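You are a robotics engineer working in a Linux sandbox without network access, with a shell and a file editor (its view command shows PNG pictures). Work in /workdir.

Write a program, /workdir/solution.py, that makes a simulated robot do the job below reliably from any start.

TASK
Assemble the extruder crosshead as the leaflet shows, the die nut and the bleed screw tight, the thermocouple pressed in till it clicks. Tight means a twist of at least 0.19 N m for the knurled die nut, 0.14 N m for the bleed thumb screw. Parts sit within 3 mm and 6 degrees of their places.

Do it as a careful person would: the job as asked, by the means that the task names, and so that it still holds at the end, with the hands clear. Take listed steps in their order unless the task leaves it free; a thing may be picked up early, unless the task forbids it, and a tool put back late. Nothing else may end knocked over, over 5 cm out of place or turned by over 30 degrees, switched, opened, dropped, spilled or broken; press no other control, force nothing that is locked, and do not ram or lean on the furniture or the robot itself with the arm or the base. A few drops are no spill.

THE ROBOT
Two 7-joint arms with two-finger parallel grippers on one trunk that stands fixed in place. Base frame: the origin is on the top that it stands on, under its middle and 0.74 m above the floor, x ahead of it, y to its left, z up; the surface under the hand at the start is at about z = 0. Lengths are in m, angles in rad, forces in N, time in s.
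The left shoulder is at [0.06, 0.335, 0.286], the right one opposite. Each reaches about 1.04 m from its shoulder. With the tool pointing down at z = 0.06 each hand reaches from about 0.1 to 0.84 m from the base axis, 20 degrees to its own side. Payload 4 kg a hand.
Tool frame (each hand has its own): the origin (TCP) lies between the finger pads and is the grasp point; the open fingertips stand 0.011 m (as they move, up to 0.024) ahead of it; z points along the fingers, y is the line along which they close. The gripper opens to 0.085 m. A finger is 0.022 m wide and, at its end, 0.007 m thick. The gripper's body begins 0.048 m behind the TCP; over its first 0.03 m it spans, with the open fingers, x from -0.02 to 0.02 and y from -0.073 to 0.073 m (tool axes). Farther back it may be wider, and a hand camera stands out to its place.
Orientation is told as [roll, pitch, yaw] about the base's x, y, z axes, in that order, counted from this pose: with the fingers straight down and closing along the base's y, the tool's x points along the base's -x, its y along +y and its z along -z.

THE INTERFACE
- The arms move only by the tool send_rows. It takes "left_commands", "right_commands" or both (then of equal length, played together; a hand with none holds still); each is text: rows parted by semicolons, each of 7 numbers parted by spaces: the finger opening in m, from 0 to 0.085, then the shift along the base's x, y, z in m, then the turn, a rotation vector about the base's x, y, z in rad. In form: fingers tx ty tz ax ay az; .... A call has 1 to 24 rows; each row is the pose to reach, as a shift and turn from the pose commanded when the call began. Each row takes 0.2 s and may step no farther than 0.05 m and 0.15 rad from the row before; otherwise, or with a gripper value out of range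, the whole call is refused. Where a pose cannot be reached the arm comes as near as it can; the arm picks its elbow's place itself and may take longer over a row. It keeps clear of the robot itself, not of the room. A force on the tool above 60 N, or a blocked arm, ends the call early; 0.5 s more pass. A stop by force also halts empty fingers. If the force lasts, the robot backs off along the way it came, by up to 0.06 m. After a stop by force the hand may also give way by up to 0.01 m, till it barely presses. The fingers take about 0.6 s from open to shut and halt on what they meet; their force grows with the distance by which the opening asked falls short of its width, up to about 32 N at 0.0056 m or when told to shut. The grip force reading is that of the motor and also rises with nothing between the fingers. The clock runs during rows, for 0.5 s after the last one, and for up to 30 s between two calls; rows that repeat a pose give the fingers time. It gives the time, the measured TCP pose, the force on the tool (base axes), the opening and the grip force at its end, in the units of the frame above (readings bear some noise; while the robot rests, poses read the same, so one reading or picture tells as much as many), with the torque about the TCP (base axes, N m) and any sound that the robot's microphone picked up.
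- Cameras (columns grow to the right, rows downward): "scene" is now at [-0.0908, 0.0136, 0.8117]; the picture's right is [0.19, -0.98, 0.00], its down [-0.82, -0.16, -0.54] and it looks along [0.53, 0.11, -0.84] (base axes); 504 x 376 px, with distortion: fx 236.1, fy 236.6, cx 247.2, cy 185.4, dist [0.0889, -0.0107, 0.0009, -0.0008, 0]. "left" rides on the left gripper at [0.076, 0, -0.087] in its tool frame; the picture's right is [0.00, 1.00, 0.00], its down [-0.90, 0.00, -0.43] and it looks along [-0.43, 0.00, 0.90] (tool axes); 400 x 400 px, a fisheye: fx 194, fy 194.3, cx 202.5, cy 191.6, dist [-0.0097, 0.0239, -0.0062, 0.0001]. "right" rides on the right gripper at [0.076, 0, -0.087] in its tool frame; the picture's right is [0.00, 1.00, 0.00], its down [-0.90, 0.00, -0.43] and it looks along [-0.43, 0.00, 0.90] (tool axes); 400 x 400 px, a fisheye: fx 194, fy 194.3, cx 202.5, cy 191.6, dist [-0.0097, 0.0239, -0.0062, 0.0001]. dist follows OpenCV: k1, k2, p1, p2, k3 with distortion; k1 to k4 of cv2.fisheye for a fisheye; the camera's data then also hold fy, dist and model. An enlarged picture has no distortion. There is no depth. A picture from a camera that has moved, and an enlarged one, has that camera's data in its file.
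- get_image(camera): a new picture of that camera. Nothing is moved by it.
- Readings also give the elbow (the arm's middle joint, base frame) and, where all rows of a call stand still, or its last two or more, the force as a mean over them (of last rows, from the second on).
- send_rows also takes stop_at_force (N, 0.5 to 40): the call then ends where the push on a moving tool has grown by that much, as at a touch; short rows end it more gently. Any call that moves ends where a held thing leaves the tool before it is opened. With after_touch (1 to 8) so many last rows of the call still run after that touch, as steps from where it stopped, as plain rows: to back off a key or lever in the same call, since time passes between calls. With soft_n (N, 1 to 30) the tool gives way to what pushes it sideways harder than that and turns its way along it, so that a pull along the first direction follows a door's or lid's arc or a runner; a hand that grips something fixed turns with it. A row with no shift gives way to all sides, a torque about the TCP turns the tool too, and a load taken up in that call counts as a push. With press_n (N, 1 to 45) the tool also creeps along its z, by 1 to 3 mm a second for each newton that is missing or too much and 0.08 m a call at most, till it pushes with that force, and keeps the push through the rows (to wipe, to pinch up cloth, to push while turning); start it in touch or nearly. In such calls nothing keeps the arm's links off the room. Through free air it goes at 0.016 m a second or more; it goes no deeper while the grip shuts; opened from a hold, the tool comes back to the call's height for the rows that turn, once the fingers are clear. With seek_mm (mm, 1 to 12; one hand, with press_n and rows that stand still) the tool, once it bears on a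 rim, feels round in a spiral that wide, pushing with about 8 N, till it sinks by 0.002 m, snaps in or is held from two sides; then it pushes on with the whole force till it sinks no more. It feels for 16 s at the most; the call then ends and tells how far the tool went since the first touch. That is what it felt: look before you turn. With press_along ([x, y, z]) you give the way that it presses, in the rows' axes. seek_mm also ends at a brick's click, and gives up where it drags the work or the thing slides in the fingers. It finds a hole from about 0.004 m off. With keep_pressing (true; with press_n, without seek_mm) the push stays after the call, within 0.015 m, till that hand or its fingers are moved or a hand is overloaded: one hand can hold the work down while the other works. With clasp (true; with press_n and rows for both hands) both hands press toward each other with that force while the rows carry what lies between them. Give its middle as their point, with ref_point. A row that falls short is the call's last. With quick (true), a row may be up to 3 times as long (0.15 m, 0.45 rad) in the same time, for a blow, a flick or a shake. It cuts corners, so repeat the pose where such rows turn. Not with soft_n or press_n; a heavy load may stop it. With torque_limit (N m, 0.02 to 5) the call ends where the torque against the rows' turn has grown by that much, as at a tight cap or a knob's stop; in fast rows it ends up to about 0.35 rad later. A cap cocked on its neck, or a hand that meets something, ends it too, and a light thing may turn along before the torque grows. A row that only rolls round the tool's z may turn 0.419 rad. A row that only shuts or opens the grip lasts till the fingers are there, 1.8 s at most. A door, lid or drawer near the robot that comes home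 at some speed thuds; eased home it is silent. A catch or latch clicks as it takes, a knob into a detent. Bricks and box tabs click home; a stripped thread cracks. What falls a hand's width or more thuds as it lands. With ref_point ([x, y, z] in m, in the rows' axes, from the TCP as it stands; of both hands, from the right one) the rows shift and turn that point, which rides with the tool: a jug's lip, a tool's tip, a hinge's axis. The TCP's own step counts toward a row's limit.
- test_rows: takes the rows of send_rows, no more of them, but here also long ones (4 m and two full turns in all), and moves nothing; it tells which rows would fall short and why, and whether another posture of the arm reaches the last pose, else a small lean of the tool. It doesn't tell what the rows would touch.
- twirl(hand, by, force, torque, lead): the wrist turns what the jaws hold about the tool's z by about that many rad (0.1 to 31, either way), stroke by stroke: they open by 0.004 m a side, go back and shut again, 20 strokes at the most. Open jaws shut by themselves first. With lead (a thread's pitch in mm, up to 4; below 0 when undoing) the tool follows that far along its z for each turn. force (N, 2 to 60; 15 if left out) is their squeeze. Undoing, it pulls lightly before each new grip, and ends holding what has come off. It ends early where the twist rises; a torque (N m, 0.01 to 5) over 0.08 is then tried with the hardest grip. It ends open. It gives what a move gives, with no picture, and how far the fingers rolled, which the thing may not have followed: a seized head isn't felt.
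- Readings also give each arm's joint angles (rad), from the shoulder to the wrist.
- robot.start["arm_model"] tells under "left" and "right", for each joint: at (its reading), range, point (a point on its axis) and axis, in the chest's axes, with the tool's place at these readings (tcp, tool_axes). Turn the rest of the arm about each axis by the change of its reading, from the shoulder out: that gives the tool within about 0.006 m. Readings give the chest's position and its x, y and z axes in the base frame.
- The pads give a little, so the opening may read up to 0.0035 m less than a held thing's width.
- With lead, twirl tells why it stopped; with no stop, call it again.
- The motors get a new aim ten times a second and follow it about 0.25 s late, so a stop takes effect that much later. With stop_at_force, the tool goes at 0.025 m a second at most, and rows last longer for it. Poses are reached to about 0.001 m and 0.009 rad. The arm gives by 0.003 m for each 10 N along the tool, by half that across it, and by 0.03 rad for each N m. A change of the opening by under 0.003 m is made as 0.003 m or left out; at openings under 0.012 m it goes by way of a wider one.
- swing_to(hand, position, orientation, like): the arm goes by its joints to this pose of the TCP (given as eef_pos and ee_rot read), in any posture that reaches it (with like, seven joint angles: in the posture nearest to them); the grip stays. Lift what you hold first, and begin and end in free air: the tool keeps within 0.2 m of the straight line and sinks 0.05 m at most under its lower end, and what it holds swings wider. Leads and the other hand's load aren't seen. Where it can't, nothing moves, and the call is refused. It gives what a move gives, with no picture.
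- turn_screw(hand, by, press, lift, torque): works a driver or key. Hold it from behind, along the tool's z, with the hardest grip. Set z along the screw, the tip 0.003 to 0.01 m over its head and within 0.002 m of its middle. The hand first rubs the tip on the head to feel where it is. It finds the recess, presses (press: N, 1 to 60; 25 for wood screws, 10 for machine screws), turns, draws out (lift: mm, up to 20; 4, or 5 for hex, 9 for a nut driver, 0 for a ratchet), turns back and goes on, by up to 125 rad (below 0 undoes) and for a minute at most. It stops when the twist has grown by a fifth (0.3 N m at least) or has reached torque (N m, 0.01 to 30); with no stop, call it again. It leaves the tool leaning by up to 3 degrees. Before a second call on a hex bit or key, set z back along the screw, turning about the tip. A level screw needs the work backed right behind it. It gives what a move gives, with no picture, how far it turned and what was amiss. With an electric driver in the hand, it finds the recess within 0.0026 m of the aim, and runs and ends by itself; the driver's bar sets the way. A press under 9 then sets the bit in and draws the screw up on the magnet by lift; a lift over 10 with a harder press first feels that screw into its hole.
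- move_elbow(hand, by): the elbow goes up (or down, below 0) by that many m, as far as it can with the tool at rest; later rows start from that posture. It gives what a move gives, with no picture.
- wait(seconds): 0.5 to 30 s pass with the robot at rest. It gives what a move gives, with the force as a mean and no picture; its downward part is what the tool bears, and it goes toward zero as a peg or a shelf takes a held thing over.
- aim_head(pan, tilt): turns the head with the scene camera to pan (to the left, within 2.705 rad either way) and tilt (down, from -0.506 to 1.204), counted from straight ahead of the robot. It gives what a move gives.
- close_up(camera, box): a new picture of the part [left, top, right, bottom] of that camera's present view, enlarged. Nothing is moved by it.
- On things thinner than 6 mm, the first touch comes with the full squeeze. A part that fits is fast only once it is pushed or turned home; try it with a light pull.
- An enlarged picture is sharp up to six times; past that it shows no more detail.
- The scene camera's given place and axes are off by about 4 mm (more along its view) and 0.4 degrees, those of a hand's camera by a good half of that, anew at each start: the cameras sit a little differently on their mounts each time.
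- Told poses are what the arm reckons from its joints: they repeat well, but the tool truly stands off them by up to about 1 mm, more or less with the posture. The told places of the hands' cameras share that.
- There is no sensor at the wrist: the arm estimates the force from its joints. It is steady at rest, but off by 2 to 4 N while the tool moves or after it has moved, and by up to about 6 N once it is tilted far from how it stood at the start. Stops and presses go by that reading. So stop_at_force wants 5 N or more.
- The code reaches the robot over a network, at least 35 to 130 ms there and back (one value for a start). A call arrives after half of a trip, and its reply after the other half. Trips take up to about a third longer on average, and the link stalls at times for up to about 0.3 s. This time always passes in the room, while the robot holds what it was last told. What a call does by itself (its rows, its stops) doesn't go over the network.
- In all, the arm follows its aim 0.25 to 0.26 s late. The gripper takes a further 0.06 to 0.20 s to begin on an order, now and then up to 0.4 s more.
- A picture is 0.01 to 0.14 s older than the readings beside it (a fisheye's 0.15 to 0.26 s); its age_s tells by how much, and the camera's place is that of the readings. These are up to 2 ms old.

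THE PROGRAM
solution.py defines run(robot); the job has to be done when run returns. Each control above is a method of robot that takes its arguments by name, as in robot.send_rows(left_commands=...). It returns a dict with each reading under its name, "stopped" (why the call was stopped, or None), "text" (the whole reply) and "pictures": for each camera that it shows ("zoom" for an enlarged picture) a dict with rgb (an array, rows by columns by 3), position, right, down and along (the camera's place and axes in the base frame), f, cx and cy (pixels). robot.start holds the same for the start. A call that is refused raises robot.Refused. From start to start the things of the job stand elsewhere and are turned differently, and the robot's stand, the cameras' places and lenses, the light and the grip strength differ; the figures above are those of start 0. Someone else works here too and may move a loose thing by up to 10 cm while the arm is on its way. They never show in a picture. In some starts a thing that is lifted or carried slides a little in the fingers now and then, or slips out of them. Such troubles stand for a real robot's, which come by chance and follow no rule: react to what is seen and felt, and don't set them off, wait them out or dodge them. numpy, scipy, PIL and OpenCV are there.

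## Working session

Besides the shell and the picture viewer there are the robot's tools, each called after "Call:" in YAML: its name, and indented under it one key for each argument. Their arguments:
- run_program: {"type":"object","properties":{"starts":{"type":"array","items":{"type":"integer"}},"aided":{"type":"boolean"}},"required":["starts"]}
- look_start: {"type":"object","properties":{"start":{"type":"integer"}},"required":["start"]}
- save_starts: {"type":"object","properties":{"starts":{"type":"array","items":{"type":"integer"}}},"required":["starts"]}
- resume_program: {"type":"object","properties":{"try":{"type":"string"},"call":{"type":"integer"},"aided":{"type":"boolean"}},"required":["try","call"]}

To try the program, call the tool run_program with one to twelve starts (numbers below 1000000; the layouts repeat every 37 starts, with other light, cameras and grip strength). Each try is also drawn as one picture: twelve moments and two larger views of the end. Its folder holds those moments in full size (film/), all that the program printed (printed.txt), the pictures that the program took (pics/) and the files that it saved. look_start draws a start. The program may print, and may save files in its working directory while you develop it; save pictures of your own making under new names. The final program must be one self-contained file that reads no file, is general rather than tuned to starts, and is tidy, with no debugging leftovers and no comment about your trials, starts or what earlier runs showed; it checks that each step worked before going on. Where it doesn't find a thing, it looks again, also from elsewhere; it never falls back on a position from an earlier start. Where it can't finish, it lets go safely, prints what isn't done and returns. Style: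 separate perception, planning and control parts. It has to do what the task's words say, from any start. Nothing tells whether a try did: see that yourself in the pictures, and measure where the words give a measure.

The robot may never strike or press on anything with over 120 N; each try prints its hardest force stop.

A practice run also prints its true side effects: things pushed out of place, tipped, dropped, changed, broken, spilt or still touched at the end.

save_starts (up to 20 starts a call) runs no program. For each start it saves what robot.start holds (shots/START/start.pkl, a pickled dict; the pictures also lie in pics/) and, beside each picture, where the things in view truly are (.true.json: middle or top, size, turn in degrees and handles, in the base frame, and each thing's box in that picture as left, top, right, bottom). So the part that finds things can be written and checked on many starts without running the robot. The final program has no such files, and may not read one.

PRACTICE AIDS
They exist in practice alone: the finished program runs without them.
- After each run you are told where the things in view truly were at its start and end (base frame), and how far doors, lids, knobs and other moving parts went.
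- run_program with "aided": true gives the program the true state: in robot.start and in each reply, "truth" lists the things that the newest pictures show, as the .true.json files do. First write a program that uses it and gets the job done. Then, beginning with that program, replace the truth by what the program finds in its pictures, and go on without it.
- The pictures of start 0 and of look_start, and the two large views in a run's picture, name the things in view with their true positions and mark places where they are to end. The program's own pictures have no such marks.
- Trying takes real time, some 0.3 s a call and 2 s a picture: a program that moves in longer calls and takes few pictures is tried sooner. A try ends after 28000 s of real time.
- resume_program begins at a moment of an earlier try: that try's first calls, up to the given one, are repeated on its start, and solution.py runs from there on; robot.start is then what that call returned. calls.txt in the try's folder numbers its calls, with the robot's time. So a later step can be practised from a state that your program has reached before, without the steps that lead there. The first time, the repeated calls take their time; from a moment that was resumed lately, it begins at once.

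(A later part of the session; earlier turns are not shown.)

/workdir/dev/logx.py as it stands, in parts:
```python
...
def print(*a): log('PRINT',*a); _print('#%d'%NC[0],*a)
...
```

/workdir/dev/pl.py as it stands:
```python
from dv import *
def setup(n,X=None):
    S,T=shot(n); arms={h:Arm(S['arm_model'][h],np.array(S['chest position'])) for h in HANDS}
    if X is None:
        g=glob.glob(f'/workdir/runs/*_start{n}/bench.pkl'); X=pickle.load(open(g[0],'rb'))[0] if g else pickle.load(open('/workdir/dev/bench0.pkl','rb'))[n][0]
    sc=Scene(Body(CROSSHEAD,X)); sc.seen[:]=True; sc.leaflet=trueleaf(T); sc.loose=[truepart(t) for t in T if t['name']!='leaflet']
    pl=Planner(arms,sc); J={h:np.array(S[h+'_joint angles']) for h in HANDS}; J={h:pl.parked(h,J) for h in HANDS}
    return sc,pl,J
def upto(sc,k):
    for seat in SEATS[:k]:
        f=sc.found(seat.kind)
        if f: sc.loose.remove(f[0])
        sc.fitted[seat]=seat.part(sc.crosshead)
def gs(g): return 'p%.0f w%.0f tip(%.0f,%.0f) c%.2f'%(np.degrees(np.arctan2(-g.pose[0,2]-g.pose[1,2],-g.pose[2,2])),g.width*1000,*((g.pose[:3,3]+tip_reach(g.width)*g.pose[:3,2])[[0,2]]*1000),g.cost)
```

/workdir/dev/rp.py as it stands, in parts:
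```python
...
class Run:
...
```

Call:
run_program:
  starts: [198,202,204,210,217,185,186,187,189,190,192,213]
  aided: true

```text
start 198: the program ran to its end; ended at 993 s after 442 calls; force stops 0; side effects: none; picture: runs/020_start198/film.png
truly, at the start (base frame, m): cartridge heater middle [0.573, -0.039, 0.033], turned 169.0 degrees; cartridge heater middle [0.723, 0.113, 0.033], turned 166.0 degrees; cartridge heater middle [0.932, 0.059, 0.033], turned 149.0 degrees; cartridge heater middle [0.469, -0.09, 0.033], turned 179.0 degrees; screen slide middle [0.773, 0.204, 0.032], turned 115.0 degrees; flow cartridge middle [0.484, 0.129, 0.034], turned -52.0 degrees; guide tip middle [0.831, -0.033, 0.02], turned -42.0 degrees; die cup middle [0.411, 0.193, 0.017], turned 128.0 degrees; extrusion die middle [0.32, -0.077, 0.009], turned -15.0 degrees; thrust ring middle [0.17, 0.146, 0.005], turned 65.0 degrees; knurled die nut middle [0.327, 0.242, 0.032], turned -16.0 degrees; yellow thermocouple middle [0.85, 0.082, 0.032], turned 23.0 degrees; bleed thumb screw middle [0.684, -0.042, 0.016], turned -160.0 degrees; leaflet middle [0.576, -0.267, 0.133], turned -170.0 degrees
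truly, at the end (base frame, m): cartridge heater middle [0.575, 0.085, 0.059], turned -177.0 degrees; cartridge heater middle [0.505, 0.085, 0.059], turned 151.0 degrees; cartridge heater middle [0.506, 0.016, 0.059], turned 74.0 degrees; cartridge heater middle [0.575, 0.015, 0.059], turned 178.0 degrees; screen slide middle [0.644, 0.05, 0.054], turned 180.0 degrees; flow cartridge middle [0.54, 0.05, 0.06], turned -68.0 degrees; die cup middle [0.541, 0.05, 0.099], turned 113.0 degrees; extrusion die middle [0.541, 0.05, 0.119], turned 15.0 degrees; thrust ring middle [0.541, 0.051, 0.121], turned 35.0 degrees; knurled die nut middle [0.54, 0.05, 0.101], turned -43.0 degrees; yellow thermocouple middle [0.608, 0.05, 0.07], turned 10.0 degrees; bleed thumb screw middle [0.458, 0.05, 0.059], turned -146.0 degrees
cpu 115s mem 209MB

start 202: the program ran to its end; ended at 1111 s after 488 calls; force stops 0; side effects: none; picture: runs/020_start202/film.png
truly, at the start (base frame, m): cartridge heater middle [0.33, 0.164, 0.033], turned 86.0 degrees; cartridge heater middle [0.141, 0.094, 0.033], turned 160.0 degrees; cartridge heater middle [0.075, 0.245, 0.033], turned 38.0 degrees; cartridge heater middle [0.469, 0.238, 0.033], turned 31.0 degrees; screen slide middle [0.319, 0.224, 0.032], turned 62.0 degrees; flow cartridge middle [0.254, -0.28, 0.034], turned 119.0 degrees; guide tip middle [0.176, 0.212, 0.02], turned 48.0 degrees; die cup middle [0.082, -0.184, 0.017], turned -16.0 degrees; extrusion die middle [0.191, -0.361, 0.009], turned -48.0 degrees; thrust ring middle [0.21, -0.455, 0.005], turned 52.0 degrees; knurled die nut middle [0.095, -0.105, 0.032], turned 83.0 degrees; yellow thermocouple middle [0.456, 0.301, 0.008],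 turned -2.0 degrees; bleed thumb screw middle [0.147, -0.033, 0.016], turned 10.0 degrees; leaflet middle [0.478, -0.031, 0.133], turned -83.0 degrees
truly, at the end (base frame, m): cartridge heater middle [0.285, -0.025, 0.059], turned 116.0 degrees; cartridge heater middle [0.215, -0.025, 0.059], turned 144.0 degrees; cartridge heater middle [0.215, -0.095, 0.059], turned 144.0 degrees; cartridge heater middle [0.285, -0.095, 0.059], turned -14.0 degrees; screen slide middle [0.25, 0.043, 0.054], turned 90.0 degrees; flow cartridge middle [0.25, -0.06, 0.06], turned 134.0 degrees; guide tip middle [0.25, -0.06, 0.095], turned 33.0 degrees; extrusion die middle [0.25, -0.061, 0.119], turned -78.0 degrees; thrust ring middle [0.25, -0.061, 0.121], turned 22.0 degrees; knurled die nut middle [0.25, -0.06, 0.101], turned 98.0 degrees; yellow thermocouple middle [0.25, 0.008, 0.07], turned 50.0 degrees; bleed thumb screw middle [0.25, -0.142, 0.059], turned -4.0 degrees
#213 Fitting the bleed screw: the bleed screw is not where it was thought to be.
cpu 119s mem 209MB

start 204: the program ran to its end; ended at 1086 s after 475 calls; force stops 0; side effects: none; picture: runs/020_start204/film.png
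truly, at the start (base frame, m): cartridge heater middle [0.664, 0.425, 0.033], turned 152.0 degrees; cartridge heater middle [0.19, 0.428, 0.033], turned -83.0 degrees; cartridge heater middle [0.529, 0.315, 0.033], turned 75.0 degrees; cartridge heater middle [0.315, 0.066, 0.033], turned 65.0 degrees; screen slide middle [0.451, 0.488, 0.032], turned -76.0 degrees; flow cartridge middle [0.257, 0.056, 0.034], turned 57.0 degrees; guide tip middle [0.289, 0.094, 0.02], turned -128.0 degrees; die cup middle [0.118, -0.169, 0.017], turned 16.0 degrees; extrusion die middle [0.207, 0.281, 0.009], turned 13.0 degrees; thrust ring middle [0.031, 0.124, 0.005], turned -91.0 degrees; knurled die nut middle [0.129, -0.015, 0.032], turned 51.0 degrees; yellow thermocouple middle [0.426, 0.546, 0.008], turned -162.0 degrees; bleed thumb screw middle [0.132, 0.203, 0.016], turned 160.0 degrees; leaflet middle [0.51, 0.065, 0.133], turned -134.0 degrees
truly, at the end (base frame, m): cartridge heater middle [0.226, 0.205, 0.059], turned 17.0 degrees; cartridge heater middle [0.276, 0.156, 0.059], turned -99.0 degrees; cartridge heater middle [0.325, 0.205, 0.059], turned 59.0 degrees; cartridge heater middle [0.276, 0.255, 0.059], turned 95.0 degrees; screen slide middle [0.349, 0.278, 0.054], turned -135.0 degrees; flow cartridge middle [0.276, 0.205, 0.06], turned 57.0 degrees; guide tip middle [0.276, 0.206, 0.095], turned -128.0 degrees; extrusion die middle [0.276, 0.206, 0.119], turned -2.0 degrees; thrust ring middle [0.276, 0.206, 0.121], turned -121.0 degrees; knurled die nut middle [0.276, 0.205, 0.101], turned 40.0 degrees; yellow thermocouple middle [0.324, 0.253, 0.07], turned -58.0 degrees; bleed thumb screw middle [0.218, 0.147, 0.059], turned 147.0 degrees
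cpu 143s mem 218MB

start 210: the program ran to its end; ended at 1002 s after 456 calls; force stops 0; side effects: none; picture: runs/020_start210/film.png
truly, at the start (base frame, m): cartridge heater middle [0.811, -0.039, 0.033], turned 9.0 degrees; cartridge heater middle [0.62, 0.172, 0.033], turned -58.0 degrees; cartridge heater middle [0.746, -0.05, 0.033], turned -27.0 degrees; cartridge heater middle [0.652, -0.074, 0.033], turned 44.0 degrees; screen slide middle [0.705, -0.098, 0.032], turned -9.0 degrees; flow cartridge middle [0.48, -0.084, 0.034], turned -3.0 degrees; guide tip middle [0.665, 0.153, 0.02], turned 20.0 degrees; die cup middle [0.372, -0.014, 0.017], turned -157.0 degrees; extrusion die middle [0.196, 0.191, 0.009], turned 66.0 degrees; thrust ring middle [0.163, 0.073, 0.005], turned -121.0 degrees; knurled die nut middle [0.291, 0.167, 0.032], turned -76.0 degrees; yellow thermocouple middle [0.795, -0.108, 0.008], turned -171.0 degrees; bleed thumb screw middle [0.757, -0.124, 0.016], turned 3.0 degrees; leaflet middle [0.44, -0.236, 0.133], turned -176.0 degrees
truly, at the end (base frame, m): cartridge heater middle [0.505, 0.015, 0.059], turned 55.0 degrees; cartridge heater middle [0.575, 0.085, 0.059], turned -73.0 degrees; cartridge heater middle [0.505, 0.085, 0.059], turned -27.0 degrees; cartridge heater middle [0.575, 0.016, 0.059], turned 59.0 degrees; screen slide middle [0.644, 0.05, 0.054], turned 0.0 degrees; flow cartridge middle [0.54, 0.05, 0.06], turned 12.0 degrees; guide tip middle [0.54, 0.05, 0.095], turned 6.0 degrees; die cup middle [0.54, 0.05, 0.099], turned -173.0 degrees; extrusion die middle [0.54, 0.05, 0.119], turned 20.0 degrees; thrust ring middle [0.539, 0.051, 0.121], turned -166.0 degrees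; knurled die nut middle [0.54, 0.05, 0.101], turned -104.0 degrees; yellow thermocouple middle [0.608, 0.05, 0.07], turned 136.0 degrees; bleed thumb screw middle [0.458, 0.05, 0.059], turned 66.0 degrees
#324 Fitting the die cup: the fingers shut to 0.0 mm on the die cup.
cpu 124s mem 206MB

start 217: the program ran to its end; ended at 1173 s after 511 calls; force stops 0; side effects: none; picture: runs/020_start217/film.png
truly, at the start (base frame, m): cartridge heater middle [0.617, 0.184, 0.033], turned 32.0 degrees; cartridge heater middle [0.56, 0.515, 0.033], turned -62.0 degrees; cartridge heater middle [0.508, 0.236, 0.033], turned -153.0 degrees; cartridge heater middle [0.601, 0.305, 0.033], turned 127.0 degrees; screen slide middle [0.365, 0.554, 0.032], turned -4.0 degrees; flow cartridge middle [0.33, 0.058, 0.034], turned -41.0 degrees; guide tip middle [0.472, 0.191, 0.02], turned 135.0 degrees; die cup middle [0.283, 0.29, 0.017], turned 48.0 degrees; extrusion die middle [0.137, 0.012, 0.009], turned 15.0 degrees; thrust ring middle [0.034, 0.143, 0.005], turned 34.0 degrees; knurled die nut middle [0.158, 0.099, 0.032], turned -62.0 degrees; yellow thermocouple middle [0.552, 0.277, 0.008], turned -86.0 degrees; bleed thumb screw middle [0.465, 0.486, 0.016], turned -33.0 degrees; leaflet middle [0.494, -0.04, 0.133], turned -142.0 degrees
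truly, at the end (base frame, m): cartridge heater middle [0.297, 0.206, 0.059], turned 3.0 degrees; cartridge heater middle [0.346, 0.156, 0.059], turned -92.0 degrees; cartridge heater middle [0.346, 0.255, 0.059], turned -153.0 degrees; cartridge heater middle [0.396, 0.205, 0.059], turned 96.0 degrees; screen slide middle [0.421, 0.279, 0.054], turned -135.0 degrees; flow cartridge middle [0.347, 0.205, 0.06], turned -26.0 degrees; guide tip middle [0.347, 0.205, 0.095], turned 135.0 degrees; die cup middle [0.347, 0.205, 0.099], turned 45.0 degrees; extrusion die middle [0.347, 0.205, 0.119], turned -15.0 degrees; thrust ring middle [0.347, 0.204, 0.121], turned -25.0 degrees; knurled die nut middle [0.346, 0.205, 0.101], turned -76.0 degrees; yellow thermocouple middle [0.395, 0.253, 0.07], turned -79.0 degrees; bleed thumb screw middle [0.289, 0.147, 0.059], turned -1.0 degrees
#171 Fitting the bleed screw: the part has slipped out of the fingers.
#184 Fitting the bleed screw: the part has slipped out of the fingers.
#190 Fitting the bleed screw: the bleed screw lies otherwise than it seemed from afar.
#221 Fitting the bleed screw: the part has slipped out of the fingers.
#229 Fitting the bleed screw: the bleed screw lies otherwise than it seemed from afar.
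cpu 152s mem 245MB

start 185: the program ran to its end; ended at 1037 s after 476 calls; force stops 0; side effects: none; picture: runs/020_start185/film.png
truly, at the start (base frame, m): cartridge heater middle [0.715, -0.03, 0.033], turned 92.0 degrees; cartridge heater middle [0.629, -0.115, 0.033], turned -79.0 degrees; cartridge heater middle [0.795, 0.188, 0.033], turned 115.0 degrees; cartridge heater middle [0.446, -0.015, 0.033], turned 71.0 degrees; screen slide middle [0.705, 0.204, 0.032], turned 119.0 degrees; flow cartridge middle [0.244, 0.252, 0.034], turned -163.0 degrees; guide tip middle [0.585, -0.051, 0.02], turned 128.0 degrees; die cup middle [0.337, -0.038, 0.017], turned -130.0 degrees; extrusion die middle [0.417, 0.226, 0.009], turned 160.0 degrees; thrust ring middle [0.157, -0.013, 0.005], turned 102.0 degrees; knurled die nut middle [0.563, 0.181, 0.032], turned -54.0 degrees; yellow thermocouple middle [0.669, 0.139, 0.008], turned 51.0 degrees; bleed thumb screw middle [0.492, -0.09, 0.016], turned -47.0 degrees; leaflet middle [0.53, -0.259, 0.133], turned -174.0 degrees
truly, at the end (base frame, m): cartridge heater middle [0.575, 0.015, 0.059], turned 92.0 degrees; cartridge heater middle [0.505, 0.085, 0.059], turned -49.0 degrees; cartridge heater middle [0.505, 0.015, 0.059], turned 130.0 degrees; cartridge heater middle [0.575, 0.085, 0.059], turned 70.0 degrees; screen slide middle [0.644, 0.05, 0.054], turned -180.0 degrees; flow cartridge middle [0.54, 0.05, 0.06], turned 167.0 degrees; guide tip middle [0.54, 0.051, 0.095], turned 143.0 degrees; die cup middle [0.54, 0.05, 0.099], turned -148.0 degrees; extrusion die middle [0.541, 0.05, 0.119], turned 145.0 degrees; thrust ring middle [0.54, 0.05, 0.121], turned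 178.0 degrees; knurled die nut middle [0.54, 0.05, 0.101], turned -67.0 degrees; yellow thermocouple middle [0.608, 0.05, 0.07], turned -98.0 degrees; bleed thumb screw middle [0.458, 0.05, 0.059], turned -32.0 degrees
#149 Fitting the thermocouple: the part has slipped out of the fingers.
#163 Fitting the thermocouple: the fingers shut to 0.0 mm on the thermocouple.
cpu 134s mem 205MB

start 186: the program ran to its end; ended at 1013 s after 460 calls; force stops 0; side effects: none; picture: runs/020_start186/film.png
truly, at the start (base frame, m): cartridge heater middle [0.345, 0.536, 0.033], turned -55.0 degrees; cartridge heater middle [0.327, 0.43, 0.033], turned 83.0 degrees; cartridge heater middle [0.44, 0.126, 0.033], turned 160.0 degrees; cartridge heater middle [0.486, 0.28, 0.033], turned 0.0 degrees; screen slide middle [0.566, 0.226, 0.032], turned 41.0 degrees; flow cartridge middle [0.283, 0.298, 0.034], turned -77.0 degrees; guide tip middle [0.449, 0.177, 0.02], turned -88.0 degrees; die cup middle [0.255, 0.05, 0.017], turned 56.0 degrees; extrusion die middle [0.05, -0.072, 0.009], turned 164.0 degrees; thrust ring middle [0.364, 0.059, 0.005], turned -18.0 degrees; knurled die nut middle [0.257, -0.078, 0.032], turned -155.0 degrees; yellow thermocouple middle [0.563, 0.597, 0.008], turned -24.0 degrees; bleed thumb screw middle [0.608, 0.276, 0.016], turned -56.0 degrees; leaflet middle [0.64, 0.071, 0.133], turned -129.0 degrees
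truly, at the end (base frame, m): cartridge heater middle [0.346, 0.155, 0.059], turned -130.0 degrees; cartridge heater middle [0.297, 0.205, 0.059], turned 53.0 degrees; cartridge heater middle [0.346, 0.255, 0.059], turned -170.0 degrees; cartridge heater middle [0.395, 0.205, 0.059], turned -15.0 degrees; screen slide middle [0.42, 0.278, 0.054], turned 45.0 degrees; flow cartridge middle [0.346, 0.205, 0.06], turned -91.0 degrees; guide tip middle [0.347, 0.205, 0.095], turned -73.0 degrees; die cup middle [0.346, 0.205, 0.099], turned 56.0 degrees; extrusion die middle [0.347, 0.205, 0.119], turned -105.0 degrees; thrust ring middle [0.346, 0.205, 0.121], turned -3.0 degrees; knurled die nut middle [0.346, 0.205, 0.101], turned -110.0 degrees; yellow thermocouple middle [0.395, 0.253, 0.07], turned -74.0 degrees; bleed thumb screw middle [0.289, 0.147, 0.059], turned -115.0 degrees
#142 Fitting the thermocouple: the thermocouple is not where it was thought to be.
cpu 121s mem 202MB

start 187: the program ran to its end; ended at 1176 s after 538 calls; force stops 0; side effects: none; picture: runs/020_start187/film.png
truly, at the start (base frame, m): cartridge heater middle [0.425, 0.274, 0.033], turned -18.0 degrees; cartridge heater middle [0.303, 0.082, 0.033], turned -129.0 degrees; cartridge heater middle [0.147, 0.352, 0.033], turned 116.0 degrees; cartridge heater middle [0.371, -0.101, 0.033], turned 50.0 degrees; screen slide middle [0.378, 0.141, 0.032], turned 89.0 degrees; flow cartridge middle [0.126, 0.046, 0.034], turned -96.0 degrees; guide tip middle [0.412, -0.045, 0.02], turned 172.0 degrees; die cup middle [0.14, -0.255, 0.017], turned 51.0 degrees; extrusion die middle [0.433, -0.222, 0.009], turned 88.0 degrees; thrust ring middle [0.226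, -0.253, 0.005], turned -113.0 degrees; knurled die nut middle [0.305, -0.232, 0.032], turned 149.0 degrees; yellow thermocouple middle [0.113, -0.031, 0.008], turned 31.0 degrees; bleed thumb screw middle [0.134, -0.089, 0.016], turned -173.0 degrees; leaflet middle [0.56, 0.021, 0.133], turned -89.0 degrees
truly, at the end (base frame, m): cartridge heater middle [0.215, -0.095, 0.059], turned -87.0 degrees; cartridge heater middle [0.215, -0.025, 0.059], turned -137.0 degrees; cartridge heater middle [0.285, -0.095, 0.059], turned 131.0 degrees; cartridge heater middle [0.285, -0.025, 0.059], turned 50.0 degrees; screen slide middle [0.251, 0.044, 0.054], turned 90.0 degrees; flow cartridge middle [0.25, -0.06, 0.06], turned -126.0 degrees; guide tip middle [0.25, -0.06, 0.095], turned -174.0 degrees; die cup middle [0.25, -0.06, 0.099], turned 51.0 degrees; extrusion die middle [0.25, -0.06, 0.119], turned 133.0 degrees; thrust ring middle [0.25, -0.06, 0.121], turned -98.0 degrees; knurled die nut middle [0.25, -0.06, 0.101], turned 151.0 degrees; yellow thermocouple middle [0.25, 0.008, 0.07], turned -29.0 degrees; bleed thumb screw middle [0.25, -0.142, 0.059], turned -157.0 degrees
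#61 Fitting the cartridge heater: the part has slipped out of the fingers.
#202 Fitting the thermocouple: the fingers shut to 0.0 mm on the thermocouple.
#361 Fitting the flow cartridge: the flow cartridge lies otherwise than it seemed.
cpu 163s mem 221MB

start 189: the program ran to its end; ended at 1058 s after 454 calls; force stops 0; side effects: none; picture: runs/020_start189/film.png
truly, at the start (base frame, m): cartridge heater middle [0.7, -0.046, 0.033], turned -79.0 degrees; cartridge heater middle [0.61, -0.113, 0.033], turned 5.0 degrees; cartridge heater middle [0.874, 0.172, 0.033], turned 157.0 degrees; cartridge heater middle [0.485, 0.22, 0.033], turned -75.0 degrees; screen slide middle [0.773, -0.214, 0.032], turned 1.0 degrees; flow cartridge middle [0.362, -0.029, 0.034], turned 161.0 degrees; guide tip middle [0.653, 0.232, 0.02], turned 137.0 degrees; die cup middle [0.217, 0.272, 0.017], turned 1.0 degrees; extrusion die middle [0.268, 0.054, 0.009], turned -49.0 degrees; thrust ring middle [0.334, 0.068, 0.005], turned 162.0 degrees; knurled die nut middle [0.224, 0.135, 0.032], turned -113.0 degrees; yellow thermocouple middle [0.809, -0.116, 0.008], turned 49.0 degrees; bleed thumb screw middle [0.502, 0.152, 0.016], turned -161.0 degrees; leaflet middle [0.487, -0.255, 0.133], turned 175.0 degrees
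truly, at the end (base frame, m): cartridge heater middle [0.575, 0.016, 0.059], turned -80.0 degrees; cartridge heater middle [0.575, 0.086, 0.059], turned 35.0 degrees; cartridge heater middle [0.505, 0.015, 0.059], turned 83.0 degrees; cartridge heater middle [0.505, 0.085, 0.059], turned -90.0 degrees; screen slide middle [0.644, 0.051, 0.054], turned 0.0 degrees; flow cartridge middle [0.54, 0.05, 0.06], turned 161.0 degrees; guide tip middle [0.54, 0.05, 0.095], turned 122.0 degrees; die cup middle [0.54, 0.051, 0.099], turned -45.0 degrees; extrusion die middle [0.54, 0.051, 0.119], turned -74.0 degrees; thrust ring middle [0.54, 0.051, 0.121], turned 147.0 degrees; knurled die nut middle [0.54, 0.05, 0.101], turned -144.0 degrees; yellow thermocouple middle [0.608, 0.05, 0.07], turned -120.0 degrees; bleed thumb screw middle [0.458, 0.05, 0.059], turned -145.0 degrees
#344 Fitting the extrusion die: the part has slipped out of the fingers.
cpu 127s mem 208MB

start 190: the program ran to its end; ended at 991 s after 432 calls; force stops 0; side effects: none; picture: runs/020_start190/film.png
truly, at the start (base frame, m): cartridge heater middle [0.135, 0.073, 0.033], turned -20.0 degrees; cartridge heater middle [0.365, 0.204, 0.033], turned 65.0 degrees; cartridge heater middle [0.085, 0.15, 0.033], turned -135.0 degrees; cartridge heater middle [0.065, 0.105, 0.033], turned 33.0 degrees; screen slide middle [0.386, 0.004, 0.032], turned -6.0 degrees; flow cartridge middle [0.149, -0.228, 0.034], turned -97.0 degrees; guide tip middle [0.146, 0.217, 0.02], turned -40.0 degrees; die cup middle [0.288, -0.281, 0.017], turned -91.0 degrees; extrusion die middle [0.265, -0.229, 0.009], turned 153.0 degrees; thrust ring middle [0.053, -0.205, 0.005], turned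 -163.0 degrees; knurled die nut middle [0.377, -0.232, 0.032], turned -89.0 degrees; yellow thermocouple middle [0.342, 0.304, 0.008], turned -114.0 degrees; bleed thumb screw middle [0.383, -0.072, 0.016], turned 92.0 degrees; leaflet middle [0.539, 0.062, 0.133], turned -95.0 degrees
truly, at the end (base frame, m): cartridge heater middle [0.215, -0.025, 0.059], turned -35.0 degrees; cartridge heater middle [0.285, -0.095, 0.059], turned 50.0 degrees; cartridge heater middle [0.215, -0.096, 0.059], turned -166.0 degrees; cartridge heater middle [0.285, -0.025, 0.059], turned 17.0 degrees; screen slide middle [0.25, 0.044, 0.054], turned 90.0 degrees; flow cartridge middle [0.25, -0.06, 0.06], turned -53.0 degrees; guide tip middle [0.25, -0.06, 0.095], turned -70.0 degrees; die cup middle [0.25, -0.06, 0.099], turned -45.0 degrees; extrusion die middle [0.25, -0.06, 0.119], turned 153.0 degrees; thrust ring middle [0.251, -0.06, 0.121], turned -147.0 degrees; knurled die nut middle [0.25, -0.06, 0.101], turned -86.0 degrees; yellow thermocouple middle [0.25, 0.008, 0.07], turned -38.0 degrees; bleed thumb screw middle [0.25, -0.142, 0.059], turned 64.0 degrees
cpu 119s mem 207MB

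start 192: the program ran to its end; ended at 1048 s after 446 calls; force stops 0; side effects: none; picture: runs/020_start192/film.png
truly, at the start (base frame, m): cartridge heater middle [0.617, 0.125, 0.033], turned 143.0 degrees; cartridge heater middle [0.874, -0.064, 0.033], turned 89.0 degrees; cartridge heater middle [0.497, -0.119, 0.033], turned -103.0 degrees; cartridge heater middle [0.724, 0.215, 0.033], turned 138.0 degrees; screen slide middle [0.771, -0.05, 0.032], turned -83.0 degrees; flow cartridge middle [0.561, 0.124, 0.034], turned -38.0 degrees; guide tip middle [0.69, -0.114, 0.02], turned -109.0 degrees; die cup middle [0.462, -0.036, 0.017], turned -80.0 degrees; extrusion die middle [0.356, 0.166, 0.009], turned 35.0 degrees; thrust ring middle [0.39, 0.001, 0.005], turned -169.0 degrees; knurled die nut middle [0.285, 0.207, 0.032], turned 114.0 degrees; yellow thermocouple middle [0.817, 0.23, 0.008], turned -27.0 degrees; bleed thumb screw middle [0.643, -0.072, 0.016], turned -14.0 degrees; leaflet middle [0.587, -0.244, 0.133], turned -179.0 degrees
truly, at the end (base frame, m): cartridge heater middle [0.575, 0.086, 0.059], turned 143.0 degrees; cartridge heater middle [0.505, 0.015, 0.059], turned 164.0 degrees; cartridge heater middle [0.575, 0.015, 0.059], turned -102.0 degrees; cartridge heater middle [0.505, 0.085, 0.059], turned 123.0 degrees; screen slide middle [0.644, 0.05, 0.054], turned 0.0 degrees; flow cartridge middle [0.54, 0.05, 0.06], turned -53.0 degrees; guide tip middle [0.54, 0.05, 0.095], turned -93.0 degrees; die cup middle [0.54, 0.051, 0.099], turned -80.0 degrees; extrusion die middle [0.54, 0.051, 0.119], turned 4.0 degrees; thrust ring middle [0.541, 0.051, 0.121], turned 176.0 degrees; knurled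 die nut middle [0.54, 0.05, 0.101], turned 86.0 degrees; yellow thermocouple middle [0.608, 0.05, 0.07], turned 164.0 degrees; bleed thumb screw middle [0.458, 0.05, 0.059], turned 31.0 degrees
cpu 129s mem 204MB

start 213: the program ran to its end; ended at 1294 s after 602 calls; force stops 0; side effects: none; picture: runs/020_start213/film.png
truly, at the start (base frame, m): cartridge heater middle [0.304, 0.29, 0.033], turned 73.0 degrees; cartridge heater middle [0.136, 0.266, 0.033], turned -104.0 degrees; cartridge heater middle [0.062, -0.111, 0.033], turned -34.0 degrees; cartridge heater middle [0.038, 0.149, 0.033], turned -61.0 degrees; screen slide middle [0.287, 0.219, 0.032], turned 160.0 degrees; flow cartridge middle [0.277, -0.036, 0.034], turned 117.0 degrees; guide tip middle [0.135, 0.221, 0.02], turned -56.0 degrees; die cup middle [0.35, -0.345, 0.017], turned 34.0 degrees; extrusion die middle [0.297, -0.266, 0.009], turned -103.0 degrees; thrust ring middle [0.35, -0.461, 0.005], turned 57.0 degrees; knurled die nut middle [0.101, -0.434, 0.032], turned -180.0 degrees; yellow thermocouple middle [0.323, 0.104, 0.008], turned 74.0 degrees; bleed thumb screw middle [0.171, 0.153, 0.025], turned -75.0 degrees; leaflet middle [0.483, 0.052, 0.133], turned -98.0 degrees
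truly, at the end (base frame, m): cartridge heater middle [0.235, -0.095, 0.059], turned 43.0 degrees; cartridge heater middle [0.165, -0.095, 0.059], turned -75.0 degrees; cartridge heater middle [0.165, -0.025, 0.059], turned -4.0 degrees; cartridge heater middle [0.235, -0.025, 0.059], turned -91.0 degrees; screen slide middle [0.2, 0.044, 0.054], turned 90.0 degrees; flow cartridge middle [0.2, -0.06, 0.06], turned 104.0 degrees; guide tip middle [0.2, -0.06, 0.095], turned -30.0 degrees; extrusion die middle [0.2, -0.06, 0.119], turned -103.0 degrees; thrust ring middle [0.201, -0.06, 0.121], turned 176.0 degrees; knurled die nut middle [0.2, -0.06, 0.101], turned -135.0 degrees; yellow thermocouple middle [0.2, 0.008, 0.07], turned -146.0 degrees; bleed thumb screw middle [0.2, -0.142, 0.059], turned -15.0 degrees
#242 Fitting the bleed screw: the bleed screw lies otherwise than it seemed.
#406 Fitting the guide tip: the guide tip lies otherwise than it seemed.
cpu 181s mem 220MB
```

```bash
cd /workdir/runs; sed -n '/===== bleed screw/,/===== flow/p' 020_start217/log.txt | grep -v "swing_to\|so far" | cut -c1-210 | head -100
```

```text
===== bleed screw #161 cpu 54s mem 194MB
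    leg 1.2s scre[463 485  15] t0 q2.27 left pitch 0 w26 lvl 18 lean 0 cost 1.8 to seat
  #163 304.6 send_rows l  [462.8 485.1 141.8] w38.0 F [ 0.4 -1.2 -0.7] q [-0.39  0.49 -0.03  1.8   0.01  0.86  2.19]
  #164 close_up {'camera': 'left', 'box': [75, 46, 330, 301]}
    update 1.6s - [] + []
    measure 0.2s scre[465 485  15] t0 q2.27 [ 1.8 -0.1 -0. ]/[0. 0. 0.] sup 0.95
  #165 307.9 send_rows l  [465.  485.4 141.4] w38.0 F [-0.3  0.4 -0.6] q [-0.38  0.49 -0.02  1.8   0.02  0.85  2.18]
  #166 309.5 send_rows l  [464.1 485.1  87.1] w38.0 F [-0.6 -1.3  1. ] q [-0.39  0.58 -0.03  1.86  0.03  0.7   2.18]
  #167 close_up {'camera': 'left', 'box': [159, 150, 245, 236]}
    measure 0.3s scre[464 485  16] t0 q2.27 [-0.2 -0.1  0.3]/[ 0.   0.  -0.1] sup 0.89
  #168 312.3 send_rows l {'stop_at_force': 10} [464.4 485.2  42.5] w38.0 F [ 0.6 -0.3 -0.4] q [-0.4   0.67 -0.04  1.9   0.03  0.57  2.17]
  #169 313.7 send_rows l  [464.4 485.2  42.6] w25.2 F [1.3 0.  0.5] q [-0.4   0.67 -0.04  1.9   0.03  0.57  2.17]
  #170 315.2 send_rows l  [464.8 484.9 109.8] w0.0 F [ 1.3  0.4 -0.7] q [-0.41  0.54 -0.05  1.84  0.03  0.76  2.17]
      | stopped in row 5 (left hand): the held thing left the tool; the commanded pose is now the measured one
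  #171 317.0 send_rows l  [464.2 485.2 142. ] w0.0 F [ 0.5 -0.7 -0.7] q [-0.42  0.49 -0.06  1.8   0.03  0.86  2.17]
PRINT Fitting the bleed screw: the part has slipped out of the fingers.
  #173 319.8 send_rows l  [455.5 435.3 203.9] w84.8 F [ 1.3 -0.7  0.8] q [-0.28  0.35 -0.02  1.78  0.    1.02  2.01]
  #174 close_up {'camera': 'left', 'box': [86, 76, 318, 308]}
    update 0.9s - [] + ['scre[465 485  16] t0 q2.43']
    measure 0.2s scre[465 486  16] t0 q2.43 [-0.1  0.5  0. ]/[ 0. -0.  0.] sup 1.00
    leg 0.1s scre[465 486  16] t0 q2.43 left pitch 0 w26 lvl 18 lean 0 cost 1.6 to seat
  #176 323.8 send_rows l  [464.2 485.7 142.5] w38.0 F [ 1.4 -0.6  0.8] q [-0.35  0.48  0.03  1.81 -0.02  0.85  1.96]
  #177 close_up {'camera': 'left', 'box': [75, 45, 330, 300]}
    update 1.9s - [] + []
    measure 0.1s scre[465 485  15] t0 q2.43 [ 0.2 -0.2 -0. ]/[0. 0. 0.] sup 0.98
  #178 327.4 send_rows l  [464.9 484.7 141.5] w38.0 F [ 1.6 -0.8  1.4] q [-0.35  0.49  0.03  1.8  -0.02  0.86  1.96]
  #179 329.0 send_rows l  [464.3 485.4  87.1] w38.0 F [1.4 0.6 0.3] q [-0.36  0.58  0.02  1.86 -0.02  0.7   1.96]
  #180 close_up {'camera': 'left', 'box': [159, 150, 245, 237]}
    measure 0.3s scre[464 485  16] t0 q2.43 [-0.3 -0.3  0.3]/[ 0.  -0.  -0.1] sup 0.86
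  #181 331.9 send_rows l {'stop_at_force': 10} [464.8 485.3  42.1] w38.0 F [1.3 0.5 2.8] q [-0.36  0.67  0.01  1.89 -0.02  0.58  1.96]
  #182 333.3 send_rows l  [464.7 485.3  42.3] w26.0 F [1.2 0.3 3.3] q [-0.36  0.67  0.01  1.89 -0.02  0.58  1.96]
  #183 334.9 send_rows l  [464.4 485.5 136.6] w0.0 F [ 1.  -0.6 -0.1] q [-0.37  0.49  0.    1.81  0.    0.84  1.94]
      | stopped in row 6 (left hand): the held thing left the tool; the commanded pose is now the measured one
  #184 336.5 send_rows l  [464.4 485.8 141.8] w0.0 F [ 0.  -0.5 -0.6] q [-0.37  0.48  0.    1.8   0.    0.85  1.94]
PRINT Fitting the bleed screw: the part has slipped out of the fingers.
  #186 339.3 send_rows l  [455.9 435.1 204.3] w85.3 F [ 1.4 -0.2 -0.8] q [-0.29  0.35 -0.03  1.78  0.    1.01  2.01]
  #187 close_up {'camera': 'left', 'box': [87, 76, 319, 308]}
    update 0.8s - [] + ['scre[422 478  15] t0 q2.22']
    leg 0.2s scre[422 478  15] t0 q2.22 left pitch 0 w26 lvl 18 lean 0 cost 1.7 to seat
  #189 343.3 send_rows l  [422.6 478.1 142.1] w37.6 F [1.2 1.6 2.2] q [-0.4   0.41 -0.01  1.94  0.01  0.79  1.96]
  #190 close_up {'camera': 'left', 'box': [76, 46, 331, 300]}
    update 1.7s - [] + []
    measure 0.1s scre[421 486  16] t179 q2.22 [-0.7  8.  31. ]/[ -0. 180.  -0.] sup 0.92
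PRINT Fitting the bleed screw: the bleed screw lies otherwise than it seemed from afar.
    leg 8.2s scre[421 486  16] t179 q2.22 left pitch 120 w26 lvl 17 lean 60 cost 4.8 to scre[241 -14  13] t90 q0.00
  #194 363.9 send_rows l  [417.1 502.9 126. ] w37.6 F [ 2.  -1.8 -0.8] q [-1.23  0.99 -0.42  1.58 -0.46  1.34  2.46]
  #195 close_up {'camera': 'left', 'box': [75, 135, 330, 389]}
    update 0.6s - [] + []
    measure 0.2s scre[421 485  16] t179 q2.22 [ 0.5 -1.  -0. ]/[-0.  0. -0.] sup 0.90
  #196 366.3 send_rows l  [416.8 502.7 125. ] w37.6 F [ 1.8 -1.6 -0.2] q [-1.24  0.99 -0.42  1.59 -0.47  1.33  2.46]
  #197 367.9 send_rows l  [416.5 502.2  71.9] w37.6 F [ 2.5 -2.3  0.6] q [-1.23  1.1  -0.41  1.57 -0.44  1.26  2.51]
  #198 close_up {'camera': 'left', 'box': [158, 205, 245, 292]}
    measure 0.3s scre[420 486  15] t179 q2.22 [ 1.  -0.5  0.1]/[-0. -0. -0.] sup 0.85
  #199 370.7 send_rows l {'stop_at_force': 10} [416.2 502.8  25. ] w37.6 F [ 1.6 -1.8  1.4] q [-1.23  1.19 -0.4   1.55 -0.42  1.2   2.55]
  #200 372.1 send_rows l  [416.2 502.7  25.2] w25.2 F [ 0.8 -2.2  1.6] q [-1.22  1.18 -0.4   1.56 -0.42  1.19  2.55]
  #201 374.3 send_rows l  [415.7 502.8 126.1] w25.2 F [ 1.3 -0.6 -1.8] q [-1.24  0.98 -0.43  1.6  -0.46  1.33  2.46]
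  #202 close_up {'camera': 'left', 'box': [103, 123, 302, 321]}
    measure_held 0.2s [ 0.3 -0.   0.3]/[-0.2 -0.  -0.1] sup 0.96
  #205 384.5 send_rows l  [230.4 -14.2 130. ] w25.2 F [ 2.  -0.3 -1.4] q [ 1.06  0.54 -0.63  2.13  1.1   0.98  0.67]
  #206 close_up {'camera': 'left', 'box': [103, 122, 302, 320]}
    measure_held 0.2s [-0.4 -0.3 -0.3]/[ 0.1 -0.   0.1] sup 0.81
  #207 386.0 send_rows l  [230.6 -14.7  69.5] w25.2 F [ 0.3 -1.3 -0.4] q [ 1.13  0.68 -0.55  2.18  1.28  0.91  0.47]
  #208 388.6 send_rows l {'stop_at_force': 6} [230.6 -13.3  29.4] w25.2 F [ 0.7 -0.1  1. ] q [ 1.18  0.78 -0.47  2.2   1.41  0.87  0.3 ]
      | stopped in row 3 (left hand): the force on the tool changed by as much as was asked; the commanded pose now lies on the row's line, as far along as the tool got
  #209 389.8 send_rows l  [230.6 -13.3  29.3] w34.4 F [ 1.1 -0.1  0.4] q [ 1.18  0.78 -0.47  2.2   1.41  0.87  0.3 ]
  #210 392.0 send_rows l  [229.8 -13.8 130.2] w34.4 F [ 1.2  0.2 -0.7] q [ 1.08  0.53 -0.61  2.13  1.09  0.97  0.68]
    leg 0.3s scre[241 -14  13] t90 q1.00 left pitch 60 w26 lvl 25 lean 30 cost 4.6 to seat
  #213 400.1 send_rows l  [262.8 -15.  130.2] w38.4 F [-1.2 -1.  -0.6] q [ 0.46  0.75 -0.5   1.62 -0.07  1.17  2.28]
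  #214 close_up {'camera': 'left', 'box': [79, 83, 329, 333]}
    update 1.9s - ['scre[241 -14  13] t90 q1.00'] + ['scre[243 -13  13] t90 q1.91']
    measure 0.2s scre[242 -13  13] t89 q1.91 [ 0.1 -0.2 -0.5]/[ 1.3 -0.2 -0. ] sup 0.92
  #215 403.8 send_rows l  [263.5 -13.  130. ] w38.4 F [-1.1 -1.5 -1.4] q [ 0.46  0.75 -0.5   1.62 -0.06  1.18  2.3 ]
  #216 405.4 send_rows l  [263.7 -13.8  74.5] w38.4 F [ 0.8 -1.6 -0.9] q [ 0.48  0.84 -0.47  1.65 -0.04  1.06  2.32]
  #217 close_up {'camera': 'left', 'box': [159, 165, 246, 252]}
    measure 0.2s scre[242 -13  12] t88 q1.91 [ 0.6 -0.1  0.2]/[-2.1 -1.2  0. ] sup 0.80
  #218 408.1 send_rows l {'stop_at_force': 10} [263.1 -12.9  29.7] w38.4 F [ 1.  -1.8  1.3] q [ 0.49  0.92 -0.45  1.69 -0.03  0.94  2.3 ]
  #219 409.6 send_rows l  [263.2 -12.8  29.9] w25.2 F [ 0.9 -1.5  1.4] q [ 0.49  0.92 -0.45  1.69 -0.03  0.94  2.3 ]
  #220 411.0 send_rows l  [263.8 -12.9 109.4] w0.0 F [ 0.1 -0.9 -0.9] q [ 0.47  0.76 -0.48  1.66 -0.07  1.1   2.28]
      | stopped in row 6 (left hand): the held thing left the tool; the commanded pose is now the measured one
  #221 412.6 send_rows l  [263.7 -12.5 130. ] w0.0 F [-1.1 -1.2 -1.3] q [ 0.46  0.73 -0.49  1.64 -0.08  1.15  2.27]
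PRINT Fitting the bleed screw: the part has slipped out of the fingers.
  #223 415.3 send_rows l  [277.8 -12.  210.8] w84.8 F [ 0.7 -0.6 -1. ] q [ 0.41  0.58 -0.64  1.58  0.04  1.28  2.13]
  #224 close_up {'camera': 'left', 'box': [86, 77, 317, 308]}
    update 3.3s - [] + ['scre[291 -26  16] t0 q2.13']
    leg 0.2s scre[291 -26  16] t0 q2.13 right pitch 0 w26 lvl 18 lean 0 cost 1.6 to seat
  #228 428.4 send_rows r  [290.9 -26.  141.7] w37.6 F [ 0.6  0.1 -0.9] q [ 0.39  0.51 -0.74  1.95  0.45  0.85 -0.32]
  #229 close_up {'camera': 'right', 'box': [71, 45, 328, 302]}
    update 4.1s - [] + []
    measure 0.2s scre[293 -27  16] t179 q2.13 [ 2.7 -0.7 31. ]/[ -0. 180.   0.] sup 0.86
PRINT Fitting the bleed screw: the bleed screw lies otherwise than it seemed from afar.
    leg 8.1s scre[293 -27  16] t179 q2.13 right pitch 120 w26 lvl 17 lean 60 cost 5.6 to scre[241 -14  13] t90 q0.00
  #233 454.1 send_rows r  [278.7 -18.2 126.4] w37.6 F [ 0.1 -0.8  0.6] q [ 1.32  0.9  -0.43  1.86 -2.1  -1.55  0.21]
  #234 close_up {'camera': 'right', 'box': [72, 135, 328, 390]}
    update 1.0s - [] + []
    measure 0.3s scre[294 -27  16] t179 q2.13 [-0.8 -0.6 -0. ]/[-0.  0. -0.] sup 0.80
  #235 457.0 send_rows r  [278.7 -18.2 126.4] w37.6 F [ 0.1 -0.8  0.6] q [ 1.32  0.9  -0.43  1.86 -2.1  -1.55  0.21]
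  #236 458.6 send_rows r  [278.8 -18.5  70. ] w37.6 F [ 0.1 -1.5  1.5] q [ 1.34  1.03 -0.39  1.84 -2.06 -1.49  0.12]
  #237 close_up {'camera': 'right', 'box': [155, 204, 243, 293]}
    measure 0.4s scre[293 -27  15] t179 q2.13 [ 0.3 -0.2  0.1]/[ 0.  0. -0.] sup 0.66
  #238 461.5 send_rows r {'stop_at_force': 10} [278.  -18.4  25.6] w37.6 F [ 0.6 -2.   2.1] q [ 1.36  1.13 -0.36  1.81 -2.03 -1.44  0.06]
```

```bash
cd /workdir/runs; cat 019_*/log.txt 020_*/log.txt | grep "heard" | sed 's/[0-9.]\+/N/g' | sort | uniq -c | sort -rn | head; cd ../dev; cat > t113.py <<'EOF'
from rp import *
import sys,re
for d in sorted(sum((glob.glob('/workdir/runs/%s_*'%a) for a in sys.argv[1:]),[])):
    r=Run(os.path.basename(d)); out=[]
    for tq in (0.22,0.3):
        tw=[(i,c) for i,c in enumerate(r.calls) if c[0]=='twirl' and abs(c[1]['torque']-tq)<1e-6]
        tot=sum(c[2]['fingers rolled'] for i,c in tw)
        out.append('n%d tot %.0f last %s'%(len(tw),tot,' '.join('%.2f%s'%(c[2]['fingers rolled'],'T' if 'twist' in (c[2]['stopped'] or '') else '-') for i,c in tw[-3:])))
    snaps=[i for i,c in enumerate(r.calls) if 'snap' in c[2].get('text','')]
    print(os.path.basename(d),' | '.join(out),'snap',snaps,[r.calls[i][1].get('press_n') or r.calls[i][1].get('stop_at_force') for i in snaps])
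print(tw[-1][1][2]['text'][:1500])
EOF
python3 t113.py 019 020
```

```text
     24       | heard: snap
      4       | heard: thud
019_start151 n13 tot 37 last 3.14- 2.51T 0.04T | n9 tot 25 last 3.14- 2.50T 0.02T snap [181] [20]
019_start154 n13 tot 37 last 3.14- 2.50T 0.04T | n9 tot 25 last 3.14- 2.50T 0.02T snap [228] [20]
019_start160 n13 tot 37 last 3.14- 2.51T 0.04T | n9 tot 25 last 3.14- 2.50T 0.04T snap [190] [20]
019_start162 n13 tot 37 last 3.14- 2.51T 0.02T | n9 tot 25 last 3.14- 2.50T 0.02T snap [218] [20]
019_start166 n13 tot 37 last 3.14- 2.51T 0.04T | n9 tot 25 last 3.14- 2.50T 0.02T snap [172] [8]
019_start169 n13 tot 37 last 3.14- 2.44T 0.02T | n9 tot 25 last 3.14- 2.50T 0.02T snap [189] [20]
019_start175 n13 tot 37 last 3.14- 2.51T 0.00T | n9 tot 25 last 3.14- 2.50T 0.02T snap [177] [20]
019_start176 n13 tot 37 last 3.14- 2.51T 0.04T | n9 tot 25 last 3.14- 2.71T 0.04T snap [206] [20]
019_start177 n13 tot 37 last 3.14- 2.51T 0.23T | n9 tot 25 last 3.14- 2.51T 0.02T snap [277] [20]
019_start179 n13 tot 37 last 3.14- 2.51T 0.02T | n9 tot 25 last 3.14- 2.50T 0.02T snap [212] [20]
019_start183 n14 tot 38 last 3.14- 0.04T 0.04T | n9 tot 25 last 3.14- 2.50T 0.02T snap [173] [20]
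019_start184 n13 tot 37 last 3.14- 2.50T 0.04T | n9 tot 25 last 3.14- 2.50T 0.02T snap [181] [20]
020_start185 n13 tot 37 last 3.14- 2.51T 0.04T | n9 tot 25 last 3.14- 2.50T 0.04T snap [215] [20]
020_start186 n14 tot 38 last 3.14- 0.04T 0.04T | n9 tot 25 last 3.14- 2.51T 0.02T snap [196] [20]
020_start187 n14 tot 38 last 3.14- 0.04T 0.04T | n9 tot 25 last 3.14- 2.51T 0.04T snap [256] [20]
020_start189 n13 tot 37 last 3.14- 2.50T 0.04T | n9 tot 25 last 3.14- 2.50T 0.02T snap [184] [20]
020_start190 n13 tot 37 last 3.14- 2.51T 0.04T | n9 tot 25 last 3.14- 2.50T 0.02T snap [167] [20]
020_start192 n13 tot 37 last 3.14- 2.50T 0.04T | n9 tot 25 last 3.14- 2.50T 0.04T snap [184] [20]
020_start198 n13 tot 37 last 3.14- 2.50T 0.04T | n9 tot 25 last 3.14- 2.50T 0.02T snap [163] [20]
020_start202 n13 tot 37 last 3.14- 2.50T 0.02T | n9 tot 25 last 3.14- 2.50T 0.02T snap [202] [20]
020_start204 n13 tot 37 last 3.14- 2.50T 0.04T | n9 tot 25 last 3.14- 2.50T 0.02T snap [209] [8]
020_start210 n13 tot 37 last 3.14- 2.50T 0.04T | n9 tot 25 last 3.14- 2.50T 0.02T snap [178] [20]
020_start213 n13 tot 37 last 3.14- 2.51T 0.04T | n9 tot 25 last 3.14- 2.50T 0.04T snap [233] [20]
020_start217 n13 tot 37 last 3.14- 2.51T 0.02T | n9 tot 25 last 3.14- 2.50T 0.02T snap [160] [8]
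time_s: 1163.6
left_eef_pos: [0.3096, 0.5389, 0.6096]
left_ee_rot: [-0.115, 0.633, -2.638]
left_wrist_force: [1.8, -0.7, 0.4]
left_mean force: [1.72, -0.76, 0.41]
left_moment: [0.01, 0.28, 0.15]
left_width: 0.0244
left_grip_force: 0.0
left_joint angles: [-0.661, -0.302, 0.019, 1.302, 0.016, 1.499, 0.145]
left_elbow: [-0.042, 0.2582, 0.688]
right_eef_pos: [0.347, 0.2034, 0.1338]
right_ee_rot: [0.0, 0.004, -1.136]
right_wrist_force: [0.6, 0.4, 0.4]
right_mean force: [0.56, 0.35, 0.45]
right_moment: [-0.05, 0.12, -0.03]
right_width: 0.0677
right_grip_force: 0.1
right_joint angles: [0.906, 0.881, -0.372, 1.11, 0.304, 1.197, 0.745]
right_elbow: [0.264, -0.0788, 0.5551]
chest position: [0.0001, 0.0, 0.2858]
chest axes: [[1.0, 0.0, 0.0], [0.0, 1.0, 0.0], [0.0, 0.0, 1.0]]
head pan, tilt: [0.401, 1.002]
fingers rolled: 0.017
strokes: 2
stopped: the twist at the wrist rose to the torque asked for
```

```bash
cd /workdir; cat dev/strip.py; ls runs | grep "^017"; for d in runs/017*; do cat $d/printed.txt | cut -c1-220 | tail -30; done
```

```text
_run2=run
def run(robot):
    _run2(robot); job=JOB[0]
    if len(job.scene.fitted)==13 and job.scene.crosshead.pose[0,3]>0.45 and abs(job.scene.crosshead.pose[1,3])<0.06:
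        for seat in (SEATS[12],SEATS[6]):
            for f in (1.5,2.2,3.2):
                t=seat.twist; seat.twist=t*f; log('STRIP',seat.kind.name,seat.twist)
                try: job.handler.screw_in(seat)
                except Trouble as e: log('STRIPPED',e); break
                finally: seat.twist=t
        job.leave()
017_start17
017_start19
```

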